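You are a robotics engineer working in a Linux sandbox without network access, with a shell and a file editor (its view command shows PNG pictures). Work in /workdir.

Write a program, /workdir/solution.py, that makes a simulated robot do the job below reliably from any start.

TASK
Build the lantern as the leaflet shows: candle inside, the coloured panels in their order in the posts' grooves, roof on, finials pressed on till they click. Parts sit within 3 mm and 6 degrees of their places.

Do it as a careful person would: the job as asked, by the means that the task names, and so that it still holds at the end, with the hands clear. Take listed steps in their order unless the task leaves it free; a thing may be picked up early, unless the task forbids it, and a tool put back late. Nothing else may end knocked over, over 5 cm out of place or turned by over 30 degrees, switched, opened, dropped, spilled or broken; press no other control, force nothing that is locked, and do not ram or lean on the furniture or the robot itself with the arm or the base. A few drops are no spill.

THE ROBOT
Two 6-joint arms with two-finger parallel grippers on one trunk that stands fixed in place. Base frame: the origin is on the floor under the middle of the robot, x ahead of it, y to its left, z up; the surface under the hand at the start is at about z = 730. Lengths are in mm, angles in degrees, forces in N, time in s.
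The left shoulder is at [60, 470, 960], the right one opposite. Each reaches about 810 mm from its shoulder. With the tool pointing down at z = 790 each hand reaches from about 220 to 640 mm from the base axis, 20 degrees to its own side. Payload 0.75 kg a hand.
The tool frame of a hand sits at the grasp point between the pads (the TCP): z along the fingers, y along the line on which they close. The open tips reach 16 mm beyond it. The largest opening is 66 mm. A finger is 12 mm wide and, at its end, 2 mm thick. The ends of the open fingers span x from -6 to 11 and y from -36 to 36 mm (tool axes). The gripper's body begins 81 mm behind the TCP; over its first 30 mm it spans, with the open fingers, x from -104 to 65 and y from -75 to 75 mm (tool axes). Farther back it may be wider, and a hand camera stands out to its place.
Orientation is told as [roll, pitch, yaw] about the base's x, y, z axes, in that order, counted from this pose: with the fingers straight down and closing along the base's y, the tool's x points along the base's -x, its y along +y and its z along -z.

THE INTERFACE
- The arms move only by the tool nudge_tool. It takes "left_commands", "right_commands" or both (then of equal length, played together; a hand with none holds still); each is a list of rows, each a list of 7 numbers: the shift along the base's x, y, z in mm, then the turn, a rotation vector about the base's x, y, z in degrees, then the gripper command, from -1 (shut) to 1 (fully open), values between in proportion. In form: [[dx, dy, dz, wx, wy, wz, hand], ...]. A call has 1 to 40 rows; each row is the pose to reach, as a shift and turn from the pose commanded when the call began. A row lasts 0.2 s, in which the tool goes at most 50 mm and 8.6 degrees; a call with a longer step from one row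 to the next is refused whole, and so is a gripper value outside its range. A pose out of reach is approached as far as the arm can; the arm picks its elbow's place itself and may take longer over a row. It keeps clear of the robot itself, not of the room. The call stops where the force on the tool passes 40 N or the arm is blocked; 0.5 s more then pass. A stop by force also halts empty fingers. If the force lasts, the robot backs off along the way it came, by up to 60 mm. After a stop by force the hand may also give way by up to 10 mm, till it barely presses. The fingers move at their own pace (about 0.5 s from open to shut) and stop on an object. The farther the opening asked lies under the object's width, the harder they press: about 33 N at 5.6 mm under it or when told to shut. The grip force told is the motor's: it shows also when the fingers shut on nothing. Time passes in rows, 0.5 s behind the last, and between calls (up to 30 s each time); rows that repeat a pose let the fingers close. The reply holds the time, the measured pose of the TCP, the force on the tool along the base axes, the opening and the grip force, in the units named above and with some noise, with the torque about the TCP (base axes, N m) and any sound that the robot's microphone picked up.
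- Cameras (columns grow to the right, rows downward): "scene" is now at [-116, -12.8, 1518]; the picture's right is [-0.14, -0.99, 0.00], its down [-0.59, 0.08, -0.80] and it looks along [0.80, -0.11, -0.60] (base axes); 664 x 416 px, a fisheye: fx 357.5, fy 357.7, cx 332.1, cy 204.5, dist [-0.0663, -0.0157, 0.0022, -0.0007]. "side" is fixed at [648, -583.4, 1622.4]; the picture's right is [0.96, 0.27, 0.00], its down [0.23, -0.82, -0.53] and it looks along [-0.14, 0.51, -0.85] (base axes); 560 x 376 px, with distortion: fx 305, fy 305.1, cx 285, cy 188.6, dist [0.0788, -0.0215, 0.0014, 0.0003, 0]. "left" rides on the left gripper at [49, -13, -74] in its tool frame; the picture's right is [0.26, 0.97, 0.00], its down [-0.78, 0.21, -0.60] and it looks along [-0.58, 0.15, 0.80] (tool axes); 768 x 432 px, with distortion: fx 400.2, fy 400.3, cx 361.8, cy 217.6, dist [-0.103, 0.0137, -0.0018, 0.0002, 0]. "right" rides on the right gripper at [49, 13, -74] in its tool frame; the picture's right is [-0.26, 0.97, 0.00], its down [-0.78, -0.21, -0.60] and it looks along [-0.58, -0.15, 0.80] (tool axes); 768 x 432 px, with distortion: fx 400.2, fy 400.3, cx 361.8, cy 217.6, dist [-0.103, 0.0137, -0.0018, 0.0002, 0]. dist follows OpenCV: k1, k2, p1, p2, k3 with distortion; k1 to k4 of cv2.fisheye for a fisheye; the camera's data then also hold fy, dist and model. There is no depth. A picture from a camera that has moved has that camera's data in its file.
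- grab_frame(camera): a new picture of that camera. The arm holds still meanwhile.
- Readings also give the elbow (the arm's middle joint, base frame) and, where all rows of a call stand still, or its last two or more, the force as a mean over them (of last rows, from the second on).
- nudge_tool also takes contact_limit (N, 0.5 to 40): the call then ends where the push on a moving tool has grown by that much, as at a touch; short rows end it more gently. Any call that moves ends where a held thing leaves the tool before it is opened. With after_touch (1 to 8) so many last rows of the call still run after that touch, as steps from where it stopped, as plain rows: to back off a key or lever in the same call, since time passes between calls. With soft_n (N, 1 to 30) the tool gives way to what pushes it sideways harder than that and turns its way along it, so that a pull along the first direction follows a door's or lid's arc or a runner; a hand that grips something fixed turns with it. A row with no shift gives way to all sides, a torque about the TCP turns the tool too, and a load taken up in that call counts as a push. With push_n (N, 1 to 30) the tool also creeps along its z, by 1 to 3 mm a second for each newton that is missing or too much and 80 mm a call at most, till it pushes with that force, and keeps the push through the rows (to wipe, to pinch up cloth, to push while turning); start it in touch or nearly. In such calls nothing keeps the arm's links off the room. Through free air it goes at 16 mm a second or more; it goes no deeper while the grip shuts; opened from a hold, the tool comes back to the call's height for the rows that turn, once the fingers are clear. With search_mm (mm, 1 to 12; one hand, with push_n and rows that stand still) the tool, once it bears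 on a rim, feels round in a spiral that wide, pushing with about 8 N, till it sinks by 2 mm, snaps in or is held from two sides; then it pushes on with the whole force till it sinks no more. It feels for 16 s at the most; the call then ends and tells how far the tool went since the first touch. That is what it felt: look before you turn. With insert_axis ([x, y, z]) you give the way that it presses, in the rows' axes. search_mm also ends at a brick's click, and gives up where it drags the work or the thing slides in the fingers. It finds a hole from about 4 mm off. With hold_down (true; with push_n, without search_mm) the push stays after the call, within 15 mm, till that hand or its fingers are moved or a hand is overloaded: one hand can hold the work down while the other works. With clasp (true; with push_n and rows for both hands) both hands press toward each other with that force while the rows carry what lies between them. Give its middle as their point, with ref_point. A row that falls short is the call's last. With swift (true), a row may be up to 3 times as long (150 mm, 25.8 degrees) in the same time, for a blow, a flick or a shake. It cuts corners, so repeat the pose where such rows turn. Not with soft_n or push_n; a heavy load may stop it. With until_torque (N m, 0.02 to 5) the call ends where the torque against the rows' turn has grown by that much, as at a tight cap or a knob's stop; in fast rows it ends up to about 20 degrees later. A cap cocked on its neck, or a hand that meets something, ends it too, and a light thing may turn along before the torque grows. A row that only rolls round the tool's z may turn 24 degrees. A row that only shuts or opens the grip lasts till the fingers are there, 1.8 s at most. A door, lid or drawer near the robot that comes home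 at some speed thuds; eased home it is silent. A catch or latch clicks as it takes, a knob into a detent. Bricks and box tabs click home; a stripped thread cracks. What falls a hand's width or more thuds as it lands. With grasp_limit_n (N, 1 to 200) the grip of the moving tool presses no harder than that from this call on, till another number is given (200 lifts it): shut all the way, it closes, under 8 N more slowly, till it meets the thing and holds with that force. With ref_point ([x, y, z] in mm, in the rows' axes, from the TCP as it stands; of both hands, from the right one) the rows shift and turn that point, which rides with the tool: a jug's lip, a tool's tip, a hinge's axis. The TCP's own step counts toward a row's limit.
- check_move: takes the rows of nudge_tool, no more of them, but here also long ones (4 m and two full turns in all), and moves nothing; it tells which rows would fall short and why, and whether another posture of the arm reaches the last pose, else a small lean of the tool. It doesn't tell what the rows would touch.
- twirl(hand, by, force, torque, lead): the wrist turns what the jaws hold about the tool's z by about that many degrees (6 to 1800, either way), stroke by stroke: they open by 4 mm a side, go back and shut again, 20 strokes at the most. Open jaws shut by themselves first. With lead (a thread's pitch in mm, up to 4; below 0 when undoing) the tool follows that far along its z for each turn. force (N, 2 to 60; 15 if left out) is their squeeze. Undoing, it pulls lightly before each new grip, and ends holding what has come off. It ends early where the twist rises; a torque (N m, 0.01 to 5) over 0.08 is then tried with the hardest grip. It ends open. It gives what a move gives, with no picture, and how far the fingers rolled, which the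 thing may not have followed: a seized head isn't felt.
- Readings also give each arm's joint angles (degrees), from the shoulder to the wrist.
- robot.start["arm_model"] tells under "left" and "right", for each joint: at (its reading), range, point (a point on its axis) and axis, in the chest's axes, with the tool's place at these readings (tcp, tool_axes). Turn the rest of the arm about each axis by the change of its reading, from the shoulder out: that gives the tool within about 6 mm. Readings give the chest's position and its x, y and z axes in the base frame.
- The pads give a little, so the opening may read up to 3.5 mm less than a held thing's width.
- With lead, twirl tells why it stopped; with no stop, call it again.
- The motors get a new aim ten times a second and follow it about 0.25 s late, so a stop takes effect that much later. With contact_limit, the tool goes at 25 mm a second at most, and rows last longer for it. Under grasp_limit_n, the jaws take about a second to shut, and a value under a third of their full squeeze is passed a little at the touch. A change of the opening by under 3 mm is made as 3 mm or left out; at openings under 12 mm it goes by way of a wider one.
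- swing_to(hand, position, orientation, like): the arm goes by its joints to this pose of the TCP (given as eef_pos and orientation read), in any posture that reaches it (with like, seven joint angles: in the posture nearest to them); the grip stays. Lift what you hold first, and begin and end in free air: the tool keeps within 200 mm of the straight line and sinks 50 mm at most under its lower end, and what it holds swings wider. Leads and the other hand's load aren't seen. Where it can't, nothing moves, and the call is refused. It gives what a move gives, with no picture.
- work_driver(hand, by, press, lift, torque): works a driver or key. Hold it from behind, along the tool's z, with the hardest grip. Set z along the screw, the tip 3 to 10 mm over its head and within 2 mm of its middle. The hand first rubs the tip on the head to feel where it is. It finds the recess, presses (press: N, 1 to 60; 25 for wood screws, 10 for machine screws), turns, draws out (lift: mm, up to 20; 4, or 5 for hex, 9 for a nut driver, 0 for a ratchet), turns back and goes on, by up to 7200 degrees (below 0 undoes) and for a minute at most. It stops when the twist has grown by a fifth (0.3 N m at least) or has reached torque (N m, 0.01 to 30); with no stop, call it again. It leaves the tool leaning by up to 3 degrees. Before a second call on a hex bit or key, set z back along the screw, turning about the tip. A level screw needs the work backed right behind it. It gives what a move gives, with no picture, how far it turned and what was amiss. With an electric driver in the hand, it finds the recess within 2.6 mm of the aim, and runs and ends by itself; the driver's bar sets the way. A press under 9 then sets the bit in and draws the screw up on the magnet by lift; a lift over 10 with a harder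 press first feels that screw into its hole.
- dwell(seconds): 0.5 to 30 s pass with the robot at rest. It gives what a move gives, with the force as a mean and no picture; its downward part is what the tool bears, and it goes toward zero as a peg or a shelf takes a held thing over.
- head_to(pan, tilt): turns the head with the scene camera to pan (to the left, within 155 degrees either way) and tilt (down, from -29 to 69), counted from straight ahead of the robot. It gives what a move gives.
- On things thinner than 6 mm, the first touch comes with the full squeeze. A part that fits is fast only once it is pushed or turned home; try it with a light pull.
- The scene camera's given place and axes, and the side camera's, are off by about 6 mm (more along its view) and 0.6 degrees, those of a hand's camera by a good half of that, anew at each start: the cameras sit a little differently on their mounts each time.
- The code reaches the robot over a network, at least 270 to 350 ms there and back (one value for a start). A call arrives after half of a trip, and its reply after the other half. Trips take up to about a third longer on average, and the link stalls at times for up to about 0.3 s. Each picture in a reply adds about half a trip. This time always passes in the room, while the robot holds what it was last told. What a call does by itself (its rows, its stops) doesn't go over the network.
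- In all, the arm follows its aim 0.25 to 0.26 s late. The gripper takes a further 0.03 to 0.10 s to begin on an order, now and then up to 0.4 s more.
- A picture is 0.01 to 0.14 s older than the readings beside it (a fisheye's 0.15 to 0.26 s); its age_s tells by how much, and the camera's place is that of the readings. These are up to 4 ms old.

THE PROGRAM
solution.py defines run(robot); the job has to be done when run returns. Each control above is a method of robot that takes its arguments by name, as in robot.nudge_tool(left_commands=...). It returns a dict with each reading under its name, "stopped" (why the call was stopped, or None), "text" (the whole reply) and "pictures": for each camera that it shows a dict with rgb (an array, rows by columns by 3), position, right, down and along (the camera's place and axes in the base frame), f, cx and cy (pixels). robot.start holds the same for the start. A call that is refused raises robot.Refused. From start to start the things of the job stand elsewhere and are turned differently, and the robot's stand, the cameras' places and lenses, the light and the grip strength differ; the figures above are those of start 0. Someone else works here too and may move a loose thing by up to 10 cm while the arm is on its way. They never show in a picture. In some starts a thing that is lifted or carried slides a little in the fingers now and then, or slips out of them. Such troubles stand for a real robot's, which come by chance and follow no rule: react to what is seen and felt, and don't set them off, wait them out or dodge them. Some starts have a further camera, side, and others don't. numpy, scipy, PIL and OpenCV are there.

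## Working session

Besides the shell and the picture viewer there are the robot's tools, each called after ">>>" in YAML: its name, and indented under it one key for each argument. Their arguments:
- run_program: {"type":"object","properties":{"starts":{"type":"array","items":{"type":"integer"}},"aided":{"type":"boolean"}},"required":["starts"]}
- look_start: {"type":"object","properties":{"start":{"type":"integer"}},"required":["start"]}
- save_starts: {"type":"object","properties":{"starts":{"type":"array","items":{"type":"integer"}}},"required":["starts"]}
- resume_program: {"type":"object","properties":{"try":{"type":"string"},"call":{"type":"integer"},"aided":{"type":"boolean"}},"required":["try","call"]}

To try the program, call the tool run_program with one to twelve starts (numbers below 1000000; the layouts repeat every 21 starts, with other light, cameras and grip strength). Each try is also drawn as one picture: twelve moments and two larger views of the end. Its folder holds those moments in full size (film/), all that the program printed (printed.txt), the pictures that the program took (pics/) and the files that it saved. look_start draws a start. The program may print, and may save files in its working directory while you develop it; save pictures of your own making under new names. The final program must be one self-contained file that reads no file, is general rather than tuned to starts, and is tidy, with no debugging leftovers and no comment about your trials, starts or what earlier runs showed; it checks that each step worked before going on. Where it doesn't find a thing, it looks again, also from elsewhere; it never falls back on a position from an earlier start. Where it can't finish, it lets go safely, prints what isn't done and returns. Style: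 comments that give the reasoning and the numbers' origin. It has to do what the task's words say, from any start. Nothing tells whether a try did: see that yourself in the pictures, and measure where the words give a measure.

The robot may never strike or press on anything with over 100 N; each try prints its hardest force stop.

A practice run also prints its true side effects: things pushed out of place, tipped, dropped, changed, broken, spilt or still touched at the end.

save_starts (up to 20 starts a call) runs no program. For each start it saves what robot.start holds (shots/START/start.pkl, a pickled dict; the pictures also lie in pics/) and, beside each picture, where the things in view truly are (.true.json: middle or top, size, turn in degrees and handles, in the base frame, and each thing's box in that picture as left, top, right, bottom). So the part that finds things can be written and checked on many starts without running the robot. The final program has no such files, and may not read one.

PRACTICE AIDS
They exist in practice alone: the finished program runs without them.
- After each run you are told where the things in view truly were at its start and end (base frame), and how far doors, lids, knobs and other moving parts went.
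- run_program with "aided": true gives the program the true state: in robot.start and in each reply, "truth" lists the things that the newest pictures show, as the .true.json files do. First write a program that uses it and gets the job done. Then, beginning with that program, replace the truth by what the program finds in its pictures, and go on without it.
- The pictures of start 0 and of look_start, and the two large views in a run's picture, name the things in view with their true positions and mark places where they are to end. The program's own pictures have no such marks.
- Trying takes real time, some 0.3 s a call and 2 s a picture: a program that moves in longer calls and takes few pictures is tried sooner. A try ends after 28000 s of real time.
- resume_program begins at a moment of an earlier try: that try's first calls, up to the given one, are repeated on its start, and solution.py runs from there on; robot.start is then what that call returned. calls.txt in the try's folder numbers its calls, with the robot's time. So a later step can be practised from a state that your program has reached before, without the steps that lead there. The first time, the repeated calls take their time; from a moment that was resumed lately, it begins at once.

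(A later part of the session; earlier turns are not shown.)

>>> run_program:
  starts: [118,120,123,127]
  aided: true

```text
start 118: the program ran to its end; ended at 1919 s after 1157 calls; force stops 8, the hardest at 41 N; side effects: none; picture: runs/031_start118/film.png
truly, at the start (base frame, mm): lantern base middle [571.0, -111.0, 741.0], turned -89.0 degrees; candle holder middle [287.0, 199.0, 745.0], turned 51.0 degrees; battery candle middle [478.0, 206.0, 754.0], turned -70.0 degrees; grooved post middle [593.0, 253.0, 812.0], turned -90.0 degrees; red panel middle [558.0, -277.0, 792.0], turned -90.0 degrees; grooved post middle [593.0, 193.0, 812.0], turned 0.0 degrees; yellow panel middle [470.0, -277.0, 792.0], turned -90.0 degrees; grooved post middle [593.0, 133.0, 812.0], turned 0.0 degrees; green panel middle [602.0, -277.0, 792.0], turned -90.0 degrees; grooved post middle [593.0, 73.0, 812.0], turned -90.0 degrees; blue panel middle [514.0, -277.0, 792.0], turned -90.0 degrees; domed roof middle [538.0, -417.0, 766.0], turned -90.0 degrees; brass finial middle [473.0, 123.0, 751.0], turned -90.0 degrees; brass finial middle [473.0, 68.0, 751.0], turned -90.0 degrees; brass finial middle [525.0, 123.0, 751.0], turned -90.0 degrees; brass finial middle [525.0, 68.0, 751.0], turned -90.0 degrees
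truly, at the end (base frame, mm): lantern base middle [323.0, -4.0, 741.0], turned -88.0 degrees; candle holder middle [322.0, -4.0, 753.0], turned 37.0 degrees; battery candle middle [323.0, -3.0, 779.0], turned -83.0 degrees; grooved post middle [271.0, 44.0, 813.0], turned -88.0 degrees; red panel middle [273.0, -7.0, 808.0], turned -88.0 degrees; grooved post middle [375.0, -53.0, 813.0], turned 92.0 degrees; yellow panel middle [325.0, -54.0, 808.0], turned -178.0 degrees; grooved post middle [274.0, -56.0, 812.0], turned 2.0 degrees; green panel middle [373.0, -1.0, 808.0], turned -87.0 degrees; grooved post middle [376.0, 148.0, 739.0], turned -173.0 degrees; blue panel middle [324.0, 46.0, 808.0], turned 2.0 degrees; domed roof middle [323.0, -5.0, 897.0], turned 1.0 degrees; brass finial middle [376.0, 41.0, 890.0], turned -100.0 degrees; brass finial middle [473.0, 68.0, 751.0], turned -90.0 degrees; brass finial middle [525.0, 123.0, 751.0], turned -90.0 degrees; brass finial middle [525.0, 68.0, 751.0], turned -90.0 degrees
Trouble: the green panel does not sit right
Trouble: a finial did not click
Trouble: a finial did not click
Trouble: a finial did not click
Trouble: a finial did not click
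Trouble: a finial did not click
Trouble: a finial did not click
Trouble: a finial did not click
Trouble: a finial did not click
Not done: a finial is not in place; a finial is not in place; a finial is not in place; not all finials have clicked
cpu 184 s, 188 pictures, last: press_home finial, press [38, 38, 37, 36, 40, 38, 37, 38]

start 120: the program ran to its end; ended at 1891 s after 1105 calls; force stops 0; side effects: none; picture: runs/031_start120/film.png
truly, at the start (base frame, mm): lantern base middle [543.0, -103.0, 741.0], turned -92.0 degrees; candle holder middle [419.0, 250.0, 747.0], turned 118.0 degrees; battery candle middle [331.0, 326.0, 748.0], turned 98.0 degrees; grooved post middle [593.0, 253.0, 812.0], turned -90.0 degrees; red panel middle [533.0, -277.0, 792.0], turned -90.0 degrees; grooved post middle [593.0, 193.0, 812.0], turned 0.0 degrees; yellow panel middle [445.0, -277.0, 792.0], turned -90.0 degrees; grooved post middle [593.0, 133.0, 812.0], turned 0.0 degrees; green panel middle [577.0, -277.0, 792.0], turned -90.0 degrees; grooved post middle [593.0, 73.0, 812.0], turned -90.0 degrees; blue panel middle [489.0, -277.0, 792.0], turned -90.0 degrees; domed roof middle [514.0, -417.0, 766.0], turned -90.0 degrees; brass finial middle [473.0, 123.0, 751.0], turned -90.0 degrees; brass finial middle [473.0, 68.0, 751.0], turned -90.0 degrees; brass finial middle [525.0, 123.0, 751.0], turned -90.0 degrees; brass finial middle [525.0, 68.0, 751.0], turned -90.0 degrees
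truly, at the end (base frame, mm): lantern base middle [309.0, -2.0, 741.0], turned -90.0 degrees; candle holder middle [309.0, -1.0, 753.0], turned 88.0 degrees; battery candle middle [309.0, -1.0, 779.0], turned 68.0 degrees; grooved post middle [259.0, 48.0, 813.0], turned -90.0 degrees; red panel middle [259.0, -2.0, 808.0], turned -89.0 degrees; grooved post middle [359.0, -52.0, 813.0], turned 90.0 degrees; yellow panel middle [309.0, -52.0, 808.0], turned 180.0 degrees; grooved post middle [259.0, -52.0, 812.0], turned 1.0 degrees; green panel middle [359.0, -2.0, 808.0], turned -91.0 degrees; grooved post middle [359.0, 48.0, 812.0], turned 180.0 degrees; blue panel middle [308.0, 49.0, 808.0], turned 180.0 degrees; domed roof middle [310.0, -3.0, 897.0], turned 0.0 degrees; brass finial middle [359.0, 48.0, 891.0], turned -105.0 degrees; brass finial middle [259.0, 48.0, 891.0], turned -151.0 degrees; brass finial middle [259.0, -52.0, 891.0], turned -133.0 degrees; brass finial middle [359.0, -52.0, 891.0], turned -119.0 degrees
The lantern is built.
cpu 198 s, 220 pictures, last: done, press [24, 22, 18, 26]

start 123: the program ran to its end; ended at 1767 s after 979 calls; force stops 0; side effects: none; picture: runs/031_start123/film.png
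truly, at the start (base frame, mm): lantern base middle [562.0, -91.0, 741.0], turned -76.0 degrees; candle holder middle [373.0, 249.0, 745.0], turned 141.0 degrees; battery candle middle [467.0, 252.0, 754.0], turned -58.0 degrees; grooved post middle [593.0, 253.0, 812.0], turned -90.0 degrees; red panel middle [538.0, -275.0, 792.0], turned -89.0 degrees; grooved post middle [593.0, 193.0, 812.0], turned 0.0 degrees; yellow panel middle [450.0, -277.0, 792.0], turned -89.0 degrees; grooved post middle [593.0, 133.0, 812.0], turned 0.0 degrees; green panel middle [582.0, -275.0, 792.0], turned -89.0 degrees; grooved post middle [593.0, 73.0, 812.0], turned -90.0 degrees; blue panel middle [494.0, -276.0, 792.0], turned -89.0 degrees; domed roof middle [521.0, -415.0, 766.0], turned -89.0 degrees; brass finial middle [473.0, 123.0, 751.0], turned -90.0 degrees; brass finial middle [473.0, 68.0, 751.0], turned -90.0 degrees; brass finial middle [525.0, 123.0, 751.0], turned -90.0 degrees; brass finial middle [525.0, 68.0, 751.0], turned -90.0 degrees
truly, at the end (base frame, mm): lantern base middle [308.0, -7.0, 741.0], turned -89.0 degrees; candle holder middle [308.0, -7.0, 753.0], turned 110.0 degrees; battery candle middle [308.0, -7.0, 779.0], turned -58.0 degrees; grooved post middle [257.0, 42.0, 812.0], turned -89.0 degrees; red panel middle [257.0, -8.0, 808.0], turned -89.0 degrees; grooved post middle [359.0, -56.0, 812.0], turned 91.0 degrees; yellow panel middle [309.0, -57.0, 808.0], turned -179.0 degrees; grooved post middle [258.0, -58.0, 812.0], turned 2.0 degrees; green panel middle [357.0, -6.0, 808.0], turned -89.0 degrees; grooved post middle [357.0, 44.0, 812.0], turned 179.0 degrees; blue panel middle [307.0, 43.0, 808.0], turned 1.0 degrees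; domed roof middle [307.0, -7.0, 897.0], turned 1.0 degrees; brass finial middle [257.0, 42.0, 891.0], turned -106.0 degrees; brass finial middle [357.0, 44.0, 891.0], turned -88.0 degrees; brass finial middle [258.0, -58.0, 891.0], turned -132.0 degrees; brass finial middle [359.0, -56.0, 891.0], turned -89.0 degrees
The lantern is built.
cpu 181 s, 192 pictures, last: done, press [16, 12, 22, 6]

start 127: the program ran to its end; ended at 1693 s after 1005 calls; force stops 0; side effects: none; picture: runs/031_start127/film.png
truly, at the start (base frame, mm): lantern base middle [536.0, -161.0, 741.0], turned -89.0 degrees; candle holder middle [480.0, 155.0, 751.0], turned 150.0 degrees; battery candle middle [351.0, 246.0, 748.0], turned -48.0 degrees; grooved post middle [593.0, 203.0, 812.0], turned -90.0 degrees; red panel middle [553.0, -332.0, 792.0], turned -87.0 degrees; grooved post middle [593.0, 143.0, 812.0], turned 0.0 degrees; yellow panel middle [465.0, -337.0, 792.0], turned -87.0 degrees; grooved post middle [593.0, 83.0, 812.0], turned 0.0 degrees; green panel middle [596.0, -330.0, 792.0], turned -87.0 degrees; grooved post middle [593.0, 23.0, 812.0], turned -90.0 degrees; blue panel middle [509.0, -334.0, 792.0], turned -87.0 degrees; domed roof middle [540.0, -473.0, 766.0], turned -87.0 degrees; brass finial middle [473.0, 73.0, 751.0], turned -90.0 degrees; brass finial middle [473.0, 18.0, 751.0], turned -90.0 degrees; brass finial middle [525.0, 73.0, 751.0], turned -90.0 degrees; brass finial middle [525.0, 18.0, 751.0], turned -90.0 degrees
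truly, at the end (base frame, mm): lantern base middle [321.0, -15.0, 741.0], turned -89.0 degrees; candle holder middle [321.0, -15.0, 753.0], turned 149.0 degrees; battery candle middle [322.0, -15.0, 779.0], turned -63.0 degrees; grooved post middle [270.0, 34.0, 812.0], turned -89.0 degrees; red panel middle [270.0, -16.0, 808.0], turned -89.0 degrees; grooved post middle [372.0, -64.0, 812.0], turned 91.0 degrees; yellow panel middle [321.0, -65.0, 808.0], turned -179.0 degrees; grooved post middle [272.0, -66.0, 812.0], turned 1.0 degrees; green panel middle [371.0, -14.0, 808.0], turned -89.0 degrees; grooved post middle [370.0, 36.0, 812.0], turned -179.0 degrees; blue panel middle [320.0, 35.0, 808.0], turned -179.0 degrees; domed roof middle [321.0, -16.0, 897.0], turned 1.0 degrees; brass finial middle [370.0, 36.0, 891.0], turned -42.0 degrees; brass finial middle [270.0, 34.0, 891.0], turned -60.0 degrees; brass finial middle [272.0, -66.0, 891.0], turned -135.0 degrees; brass finial middle [372.0, -64.0, 891.0], turned -121.0 degrees
Trouble: the left hand has no free way
The lantern is built.
cpu 173 s, 185 pictures, last: done, press [21, 18, 32, 15]
```

```bash
cd /workdir && awk '/set_in green/{p=1} /take yellow/{p=0} p' runs/031_start118/dev.txt | cut -c1-122 | grep -v 'watch off\|peck off' | head -105
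```

```text
== call 448 t 809: set_in green panel
   pic 91 whole: True found 0.75 surprise 0.8 n 548 move [ 0.9 -0.9 -0.1 -0.2 -0.2 -0.1] 
   pic 91 base: True found 0.84 surprise 0.6 n 43 move [-0.1  0.4  0.1  0.   0.  -0.1] 
   pic 91 post: True found 0.90 surprise 1.0 n 242 move [-0.  -0.  -0.2  0.1  0.6  0.1] 
   pic 91 post: True found 0.83 surprise 1.2 n 478 move [-0.3  0.1  0.3  0.7 -0.8  0.1] 
   pic 91 green panel: True found 0.86 surprise 1.6 n 259 move [-0.3 -0.1 -2.3 -0.2  0.2 -0.9] 
   look off [  2.6   3.  156.5   0.9  -0.7  -2.8] h 157.2 a 5.6 F [7.7 9.  2.6] call 451
   pic 92 whole: True found 0.80 surprise 0.6 n 538 move [-0.5 -0.2 -0.1 -0.1 -0.   0.2] 
   pic 92 base: True found 0.85 surprise 1.1 n 43 move [-0.2  0.1 -0.1  0.   0.  -0.1] 
   pic 92 post: True found 0.93 surprise 1.1 n 242 move [-0.2  0.1 -0.2  0.   0.1 -0. ] 
   pic 92 post: True found 0.84 surprise 0.6 n 478 move [ 0.1  0.  -0.  -0.   0.  -0. ] 
   pic 92 green panel: True found 0.81 surprise 1.0 n 300 move [ 0.7  0.7  0.1  0.2 -0.2  0.3] 
   look off [ -1.6   1.8 140.5   0.3   0.3   0.8] h 140.8 a 2.9 F [6.  9.3 2.8] call 455
   pic 93 whole: True found 0.70 surprise 2.2 n 567 move [-1.2  0.4  0.5 -0.3 -0.6  1. ] 
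   pic 93 base: True found 0.72 surprise 0.4 n 103 move [-0.1  0.1  0.   0.   0.1  0. ] 
   pic 93 post: True found 0.68 surprise 1.9 n 166 move [ 0.2 -0.3  0.1  0.3  0.4 -0.1] 
   pic 93 post: True found 0.84 surprise 3.1 n 386 move [ 0.2 -0.   0.4 -0.8  0.3 -0.2] 
   pic 93 green panel: True found 0.86 surprise 2.2 n 312 move [-0.8 -0.5 -0.1  0.   0.4  0.5] 
   look off [ -0.3   0.6 141.8   0.1   0.2   1.6] h 141.8 a 1.7 F [ 3.9  5.6 -0.5] call 457
   steer off [  1.   -1.  135.7  -0.5  -0.1   0. ] h 136.1 a 1.4 F [ 8.6 11.8  2.9] call 458
   steer off [  0.5  -0.7 135.6  -0.4  -0.1  -0.3] h 136.0 a 1.0 F [6.7 9.4 1.8] call 459
   steer off [  0.7   0.4 135.7  -0.2  -0.2  -0.3] h 135.9 a 1.0 F [4.4 4.6 0.8] call 460
   steer off [ -1.    0.7 137.4  -0.1  -0.2  -0.3] h 137.5 a 1.5 F [6.  8.3 1.4] call 461
   steer off [ -2.3  -0.4 135.3  -0.4   0.   -0.4] h 135.6 a 2.7 F [ 8.6 12.1  3.2] call 462
   steer off [ -0.4  -1.1 134.   -0.2  -0.1  -0.3] h 134.2 a 1.3 F [ 0.   0.6 -1.7] call 463
   steer off [  0.5  -0.4 135.2  -0.1  -0.3  -0.4] h 135.3 a 0.8 F [-3.7 -5.2 -4.3] call 464
   steer off [  0.9   0.8 136.6   0.2  -0.4  -0.4] h 136.7 a 1.5 F [-3.3 -5.6 -3.7] call 465
   steer off [  0.7   0.3 137.4   0.1  -0.4  -0.3] h 137.4 a 1.0 F [-4.2 -4.3 -4.5] call 466
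   steer off [  0.7   0.7 137.8   0.2  -0.4  -0.3] h 137.9 a 1.1 F [3.4 4.9 1.8] call 467
   steer off [  0.7   0.8 137.9   0.2  -0.4  -0.3] h 138.0 a 1.2 F [ 0.8  0.3 -3.2] call 468
   steer off [  0.6   1.  137.9   0.2  -0.4  -0.3] h 138.0 a 1.3 F [6.1 8.7 2.7] call 469
   steer off [  0.5   0.8 137.6   0.2  -0.4  -0.3] h 137.7 a 1.1 F [6.4 8.7 2.3] call 470
   steer off [  0.3   0.3 136.2   0.1  -0.4  -0.4] h 136.2 a 0.7 F [ 6.9 10.2  3.6] call 471
   pic 94 whole: True found 0.75 surprise 1.1 n 552 move [ 0.6  0.9  0.4 -0.1  0.1 -0. ] 
   pic 94 base: True found 0.72 surprise 0.8 n 103 move [ 0.1  0.2 -0.1  0.   0.   0. ] 
   pic 94 post: True found 0.70 surprise 1.1 n 166 move [-0.1  0.2 -0.1  0.  -0.  -0.1] 
   pic 94 post: True found 0.84 surprise 1.0 n 386 move [-0.1 -0.1 -0.1 -0.  -0.  -0.1] 
   pic 94 green panel: True found 0.85 surprise 0.9 n 313 move [ 0.1 -0.2 -0.1 -0.  -0.2  0.1] 
   look off [  0.4   0.4 136.1   0.2  -0.4  -0.3] h 136.2 a 0.7 F [ 6.9 10.2  3.6] call 472
   steer off [ -0.5  -0.9 140.4   0.1  -0.2  -0.1] h 140.5 a 1.1 F [-3.6 -3.9 -4.7] call 473
   steer off [  0.2  -0.1 143.2   0.3  -0.4  -0.1] h 143.4 a 0.3 F [-3.6 -4.3 -4.2] call 474
   pic 95 whole: True found 0.74 surprise 1.3 n 552 move [ 0.4  0.8  0.7 -0.   0.1 -0.1] 
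   pic 95 base: True found 0.72 surprise 0.6 n 103 move [-0.2 -0.3  0.1 -0.   0.   0. ] 
   pic 95 post: True found 0.68 surprise 0.8 n 166 move [-0.1  0.3 -0.   0.1  0.  -0.4] 
   pic 95 post: True found 0.85 surprise 0.6 n 386 move [-0.1 -0.  -0.1 -0.2 -0.3 -0.3] 
   pic 95 green panel: True found 0.89 surprise 1.3 n 301 move [-0.1  0.5  0.   0.   0.4  0.1] 
   look off [ -0.3   0.1 143.2  -0.   -0.5   0.1] h 143.3 a 0.4 F [-3.6 -4.3 -4.2] call 475
   pic 96 whole: True found 0.72 surprise 1.5 n 551 move [ 0.1  1.1  0.7 -0.1  0.1 -0.1] 
   pic 96 base: True found 0.68 surprise 0.8 n 102 move [-0.2  0.1  0.   0.   0.  -0. ] 
   pic 96 post: True found 0.69 surprise 1.3 n 166 move [ 0.2  0.   0.   0.1 -0.  -0.1] 
   pic 96 post: True found 0.83 surprise 0.7 n 386 move [-0.1  0.  -0.1 -0.1 -0.1 -0.1] 
   pic 96 green panel: True found 0.92 surprise 1.8 n 305 move [-0.5 -0.5 -0.1 -0.  -0.  -0. ] 
   look off [  1.3  -0.3 140.5   0.3  -0.2  -0.2] h 140.7 a 1.4 F [1.7 2.8 3.1] call 478
   pic 97 whole: True found 0.75 surprise 0.9 n 500 move [ 0.4 -1.   0.  -0.2 -0.3  0.2] 
   pic 97 base: True found 0.86 surprise 0.7 n 29 move [-0.3  0.1 -0.1  0.   0.  -0.1] 
   pic 97 post: True found 0.93 surprise 1.2 n 233 move [ 0.1 -0.2  0.3 -0.1 -0.   0.2] 
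   pic 97 post: True found 0.83 surprise 2.0 n 478 move [0.  0.1 0.2 0.3 0.4 0.1] 
   pic 97 green panel: True found 0.82 surprise 1.4 n 321 move [ 0.9 -0.4  0.1 -0.2 -0.4 -0.2] 
   look off [  1.7  -0.8 136.8   0.5  -0.1  -0.5] h 137.2 a 2.2 F [0.2 1.1 2.1] call 480
   steer off [ -0.5   0.9 136.2   0.1   0.1   0.2] h 136.3 a 1.1 F [ -6.9 -10.4  -5.2] call 481
   steer off [ -0.4   0.6 136.5   0.    0.    0.4] h 136.5 a 0.9 F [-1.5 -0.4  0.2] call 482
   steer off [  0.1   0.2 136.4   0.    0.    0.5] h 136.4 a 0.5 F [-2.8 -3.5 -1.4] call 483
   steer off [  0.9  -0.3 135.8   0.    0.    0.5] h 135.8 a 1.3 F [2.9 4.9 3.3] call 484
   steer off [  0.6  -0.4 133.7  -0.1   0.1   0.5] h 133.8 a 1.0 F [3.7 4.3 2.7] call 485
   steer off [ -0.2  -0.6 129.1  -0.2   0.2   0.4] h 129.3 a 0.8 F [5.4 5.6 3. ] call 486
   pic 98 whole: True found 0.79 surprise 1.3 n 498 move [ 0.6 -0.6 -0.5 -0.1 -0.2  0.3] 
   pic 98 base: True found 0.91 surprise 0.2 n 29 move [-0.   0.1 -0.   0.   0.  -0. ] 
   pic 98 post: True found 0.94 surprise 0.7 n 232 move [ 0.  -0.1  0.  -0.   0.   0.2] 
   pic 98 post: True found 0.82 surprise 0.6 n 478 move [ 0.   0.  -0.   0.  -0.   0.1] 
   pic 98 green panel: True found 0.80 surprise 0.5 n 322 move [-0.2  0.  -0.  -0.   0.1 -0.1] 
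   look off [ -0.2  -0.8 129.2  -0.2   0.2   0.3] h 129.3 a 0.9 F [5.4 5.6 3. ] call 487
   steer off [ -0.2  -0.2 123.4  -0.2   0.2   0.2] h 123.5 a 0.4 F [3.9 4.4 2.8] call 488
   steer off [  0.1   0.8 120.9  -0.1   0.1   0.1] h 121.1 a 0.8 F [3.7 4.8 2.7] call 489
   steer off [ -0.3  -0.  118.   -0.2   0.2   0.1] h 118.2 a 0.4 F [3.6 6.3 2.4] call 490
   steer off [ -0.2  -0.5 116.4  -0.3   0.2   0.3] h 116.6 a 0.7 F [1.8 2.6 1.5] call 491
   steer off [ -0.2  -0.5 114.6  -0.3   0.2   0.3] h 114.8 a 0.7 F [4.4 5.9 2.6] call 492
   steer off [ -0.3  -0.9 114.1  -0.4   0.2   0.3] h 114.4 a 1.0 F [-1.3 -2.4 -1.1] call 493
   steer off [ -0.3  -0.5 114.3  -0.3   0.2   0.3] h 114.5 a 0.7 F [-5.7 -7.8 -3.7] call 494
   steer off [  0.6   0.7 116.4  -0.1   0.    0.2] h 116.5 a 1.1 F [-7.1 -9.7 -4. ] call 495
   steer off [  0.1   0.3 116.6  -0.2   0.1   0.3] h 116.7 a 0.4 F [-5.1 -6.5 -4. ] call 496
   steer off [  0.2   0.6 116.6  -0.2   0.1   0.3] h 116.7 a 0.7 F [1.3 3.1 1.9] call 497
   steer off [  0.5   0.2 113.1  -0.2   0.1   0.2] h 113.3 a 0.7 F [3.7 4.8 2.9] call 498
   steer off [ -0.3   0.7 110.7  -0.2   0.1   0.2] h 110.9 a 0.8 F [3.3 5.  2.4] call 499
   steer off [  0.1  -0.2 107.5  -0.3   0.1   0.2] h 107.7 a 0.3 F [2.9 5.7 2.1] call 500
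   pic 99 whole: True found 0.79 surprise 1.1 n 499 move [ 0.5 -0.7 -0.4 -0.2 -0.3  0.3] 
   pic 99 base: True found 0.86 surprise 0.5 n 29 move [-0.1  0.3 -0.   0.   0.  -0.1] 
   pic 99 post: True found 0.92 surprise 0.6 n 227 move [-0.1 -0.1  0.1 -0.   0.   0.2] 
   pic 99 post: True found 0.81 surprise 0.6 n 459 move [-0.   0.1 -0.1  0.2 -0.3  0.2] 
   pic 99 green panel: True found 0.83 surprise 0.5 n 332 move [ 0.4  0.1  0.1 -0.  -0.1 -0.1] 
   look off [ -0.3   0.4 107.6  -0.2   0.1  -0.1] h 107.8 a 0.6 F [2.9 5.7 2.1] call 501
   steer off [-0.1 -1.3 97.7 -0.5  0.3 -0.2] h 98.0 a 1.3 F [4.4 5.3 2.5] call 502
   steer off [-0.1 -0.1 89.2 -0.3  0.1 -0.5] h 89.4 a 0.5 F [4.4 4.8 2. ] call 503
   steer off [ 0.2  2.2 83.1  0.3 -0.1  0.1] h 83.3 a 2.2 F [6.7 8.7 1.1] call 504
   pic 100 whole: True found 0.67 surprise 0.9 n 404 move [-0.9 -0.5  0.6 -0.1 -0.  -0.3] 
   pic 100 base: True found 0.84 surprise 1.6 n 145 move [-0.4 -0.1 -0.1 -0.1 -0.1 -0.4] 
   pic 100 post: True found 0.76 surprise 1.6 n 241 move [ 0.3 -0.2  0.4 -0.2  0.  -0. ] 
   pic 100 post: True found 0.86 surprise 0.7 n 89 move [-0.  -0.  -0.2 -0.  -0.   0.1] 
   pic 100 green panel: True found 0.74 surprise 0.7 n 103 move [-0.1  0.3 -0.   0.3  0.   0.1] 
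   look off [-0.1  0.4 81.7  0.3  0.3 -0.1] h 81.9 a 0.5 F [4.7 6.3 0.1] call 506
   steer off [-0.4 -0.4 72.9  0.3  0.2 -0.1] h 73.1 a 0.6 F [6.4 9.5 0. ] call 507
   steer off [ 1.2  1.3 65.7  0.5 -0.3  0.2] h 66.1 a 1.9 F [1.8 1.3 3. ] call 508
   steer off [-0.3 -0.8 56.5  0.3 -0.2 -0.1] h 56.7 a 0.9 F [0.6 1.7 1.9] call 509
   pic 101 whole: True found 0.65 surprise 0.5 n 394 move [-0.4 -0.3  0.1 -0.1  0.1  0. ] 
   pic 101 base: True found 0.86 surprise 0.9 n 138 move [-0.2  0.2 -0.1 -0.   0.  -0.2] 
   pic 101 post: True found 0.77 surprise 1.1 n 241 move [-0.1 -0.   0.2  0.1  0.4  0.4] 
```

```bash
cd /workdir && awk '/set_in green/{p=1} /take yellow/{p=0} p' runs/031_start118/dev.txt | cut -c1-122 | grep -v 'watch off\|peck off' | tail -n +106 | head -75
```

```text
   pic 101 post: True found 0.96 surprise 1.0 n 87 move [ 0.  -0.1 -0.   0.1  0.2  1. ] 
   pic 101 green panel: True found 0.79 surprise 1.3 n 100 move [ 2.4  0.9  1.6  0.4 -1.3  0.2] 
   look off [-1.1  1.4 58.1  1.6  0.2  0.3] h 59.3 a 1.9 F [0.6 1.7 1.9] call 510
   steer off [-1.3 -0.8 47.8  0.   0.3  0. ] h 47.9 a 1.6 F [-6.1 -9.5 -1.2] call 511
   steer off [ 0.5  0.9 41.3  0.3 -0.1 -0.1] h 41.5 a 1.1 F [1.1 2.  2.7] call 512
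   steer off [ 0.4  2.1 34.6  0.7 -0.1 -0.3] h 35.1 a 2.2 F [2.  2.5 5.9] call 513
   steer off [ 0.9  1.4 32.1  0.5 -0.2 -0.2] h 32.5 a 1.8 F [-4.2 -8.4  6.5] call 514
   pic 102 whole: True found 0.60 surprise 0.7 n 402 move [-0.2 -0.   0.2  0.   0.3 -0.2] 
   pic 102 base: True found 0.83 surprise 0.8 n 178 move [ 0.1 -0.3 -0.1 -0.   0.   0.1] 
   pic 102 post: True found 0.85 surprise 1.6 n 217 move [-0.3  0.  -0.1 -0.7 -0.4  0.7] 
   pic 102 post: True found 0.89 surprise 1.6 n 88 move [ 0.  -0.2 -0.2 -0.1  0.7  1.3] 
   pic 102 green panel: True found 0.66 surprise 2.3 n 96 move [-1.9 -3.6 -1.2 -1.8  1.2 -0.2] 
   look off [ 4.2 -0.2 31.1 -0.6 -2.  -0.2] h 31.6 a 4.4 F [-4.2 -8.4  6.5] call 515
   steer off [ 1.5  4.3 28.2  0.4 -1.   0.5] h 28.6 a 4.7 F [ 1.   3.8 10.9] call 516
   pic 103 whole: True found 0.62 surprise 2.4 n 403 move [-0.  -1.   0.3 -1.1 -0.  -0. ] 
   pic 103 base: True found 0.80 surprise 1.1 n 178 move [ 0.1  0.5 -0.1 -0.1 -0.   0. ] 
   pic 103 post: False found 0.84 surprise 5.3 n 243 move [ 0.2  0.  -0.1  3.8  0.4  0.1] 
   pic 103 post: True found 0.83 surprise 2.3 n 254 move [0.2 0.  0.4 4.6 0.5 0.4] 
   pic 103 post: True found 0.79 surprise 1.1 n 82 move [ 0.   0.1 -0.2 -0.1  0.7  0.5] 
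   pic 103 green panel: True found 0.70 surprise 1.5 n 98 move [-1.1 -2.  -0.1 -0.9  0.4  0.2] 
   look off [ 3.5  3.2 27.9  0.1 -1.9  0.6] h 28.0 a 5.1 F [ 1.   3.8 10.9] call 517
   steer off [-1.5  4.9 23.7  0.6 -0.4  1.1] h 24.2 a 5.4 F [-0.8  3.  12.5] call 518
   steer off [-1.6  5.1 21.3  0.7 -0.1  1.2] h 21.9 a 5.6 F [-5.6  0.4 14.9] call 519
   pic 104 whole: True found 0.60 surprise 2.1 n 406 move [-1.   0.5  0.  -0.4 -0.7  1.1] 
   pic 104 base: True found 0.79 surprise 1.4 n 196 move [-0.5  0.7 -0.  -0.1  0.   0.2] 
   pic 104 post: True found 0.89 surprise 1.7 n 250 move [ 0.2 -0.1  0.2  0.3  0.9  0.2] 
   pic 104 post: True found 0.95 surprise 1.9 n 69 move [-0.   0.5  0.3 -0.4 -0.9  0.1] 
   pic 104 green panel: True found 0.74 surprise 1.7 n 84 move [-0.3  2.  -0.1  0.8  0.2  0.6] 
   look off [-2.1  3.1 21.   0.6  0.7  1.2] h 21.5 a 4.3 F [-5.6  0.4 14.9] call 520
   pic 105 whole: False found 0.48 surprise 1.2 n 449 move [-0.1  0.3  0.6  0.1 -0.   0.6] 
   pic 105 whole: False found 0.49 surprise 1.2 n 445 move [ 0.3  0.4  0.7  0.1 -0.2  1.1] 
   pic 105 post: False found 0.46 surprise 3.8 n 221 move [-1.3  3.8  0.3  0.2 -0.1 -1.2] 
   pic 105 post: True found 0.91 surprise 2.2 n 241 move [ 0.7  1.   0.1 -3.4 -1.3 -2.1] 
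   pic 105 post: True found 0.82 surprise 2.2 n 125 move [ 0.2 -0.9  0.2  0.3 -0.2  0.7] 
   pic 105 green panel: True found 0.76 surprise 3.1 n 129 move [-0.3 -1.5 14.1 -2.2  1.9  1.4] 
  RESULT green panel [ 4.1 13.3  3.5]
   pic 106 whole: True found 0.53 surprise 2.3 n 670 move [-1.8 -0.6  1.5  0.2 -0.4  0.2] 
   pic 106 base: True found 0.91 surprise 2.4 n 61 move [-1.3  0.6 -0.1 -0.   0.2 -0.6] 
   pic 106 post: False found 0.42 surprise 1.3 n 160 move [-0.6  0.2 -0.2 -0.1 -0.  -0.1] 
   pic 106 post: False found 0.43 surprise 0.9 n 160 move [-0.8  0.1 -0.3 -0.1  0.  -0.5] 
   pic 106 post: True found 0.87 surprise 2.7 n 339 move [-0.4 -0.4  0.2  0.2 -0.1  0.5] 
   pic 106 green panel: True found 0.65 surprise 4.4 n 255 move [-2.9 -3.2 -6.4 -3.6 -2.4 -2.6] 
  RESULT green panel [2.3 7.1 5.3]
>> Trouble: the green panel does not sit right (call 528)
== call 528 t 942: take green panel
  plan green panel [367.   0. 760.] -> [364.   0. 753.] left lean 15 pads [ 0.  0. 97.] yaws -89 -88 0.0s
   pic 107 green panel: True found 0.54 surprise 1.5 n 250 move [ 1.   0.8 -0.3 -0.1  0.3 -0.1] 
   pic 108 green panel: True found 0.52 surprise 3.6 n 203 move [-3.1 -3.   1.2  0.6  0.2 -0.8] 
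  grip 3.0 33.2 call 548
   steer off [ 3.1 -1.  14.3  1.8 -3.9  0. ] h 15.5 a 3.3 F [-1.3  0.7 -4.6] call 549
   steer off [ 4.1 -2.1 24.1  1.3 -4.2  0.2] h 25.0 a 4.7 F [ 4.4 -8.9 -2.4] call 550
   steer off [ 4.4 -2.3 36.8  1.6 -4.   0.2] h 38.0 a 5.1 F [-1.7  0.6 -4.4] call 551
   steer off [ 5.2 -3.1 48.7  1.  -4.5  0. ] h 49.4 a 6.1 F [ 5.1 -8.4 -3.1] call 552
   steer off [ 2.9  0.5 59.   1.6 -4.3 -0. ] h 60.1 a 3.0 F [ 0.4 -0.4 -5.7] call 553
   steer off [ 4.3 -2.4 74.1  1.5 -4.3  0. ] h 75.1 a 5.0 F [-0.3  1.9 -4.7] call 554
   steer off [ 5.3 -3.3 86.4  1.5 -4.3  0.3] h 87.4 a 6.4 F [-0.2 -0.5 -4.9] call 555
   steer off [ 5.2 -2.6 97.7  1.5 -4.3  0.4] h 98.8 a 6.1 F [-1.2 -1.3 -5.2] call 556
   steer off [  7.4  -1.  111.8   1.4  -4.6   0.4] h 112.8 a 7.8 F [ 0.2 -0.3 -3.9] call 557
   steer off [  7.2  -0.7 123.7   1.3  -4.6   0.2] h 124.6 a 7.4 F [ 0.2 -0.4 -3.4] call 558
   steer off [  4.1  -2.1 135.9   1.2  -4.6   0.3] h 136.7 a 4.8 F [ 0.6 -2.2 -3.4] call 559
   steer off [  4.1  -0.4 144.4   1.3  -4.6   0.2] h 145.3 a 4.3 F [ 0.9 -1.1 -3.3] call 560
== call 560 t 993: set_in green panel
   pic 109 whole: True found 0.55 surprise 1.8 n 458 move [-0.1 -0.5  1.7  0.1 -0.1  0.5] 
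   pic 109 base: True found 0.92 surprise 0.9 n 47 move [ 0.1 -0.3 -0.1  0.1  0.  -0.4] 
   pic 109 post: False found 0.39 surprise 4.0 n 336 move [-0.6  1.5 -0.1  1.  -0.6  3. ] 
   pic 109 post: False found 0.51 surprise 4.4 n 335 move [-1.4  2.   1.6  2.8 -2.8  4.7] 
   pic 109 post: True found 0.78 surprise 1.0 n 303 move [ 0.2 -0.1 -0.   0.1 -0.2 -0.8] 
   pic 109 green panel: True found 0.91 surprise 4.5 n 266 move [ 0.5  1.8 -9.6  0.5  1.1  0.4] 
   look off [  0.3   0.1 152.9  -1.4   0.2   0.4] h 154.1 a 0.7 F [-5.7  6.9 -2.2] call 563
   pic 110 whole: True found 0.58 surprise 0.9 n 479 move [-0.4  0.1  0.3  0.  -0.1  0.5] 
   pic 110 base: True found 0.93 surprise 0.8 n 51 move [-0.1  0.1 -0.1  0.   0.1 -0. ] 
   pic 110 post: False found 0.34 surprise 2.4 n 335 move [-0.4  1.1 -0.1  0.4  0.1  1.6] 
   pic 110 post: False found 0.41 surprise 3.6 n 321 move [-1.1 -0.1  1.3  1.6 -2.8  6.1] 
   pic 110 post: True found 0.87 surprise 1.5 n 305 move [ 0.2 -0.5 -0.2  0.  -0.  -0.2] 
   pic 110 green panel: True found 0.95 surprise 1.5 n 307 move [ 0.2 -0.5 -0.8 -0.2 -0.1  0.3] 
```

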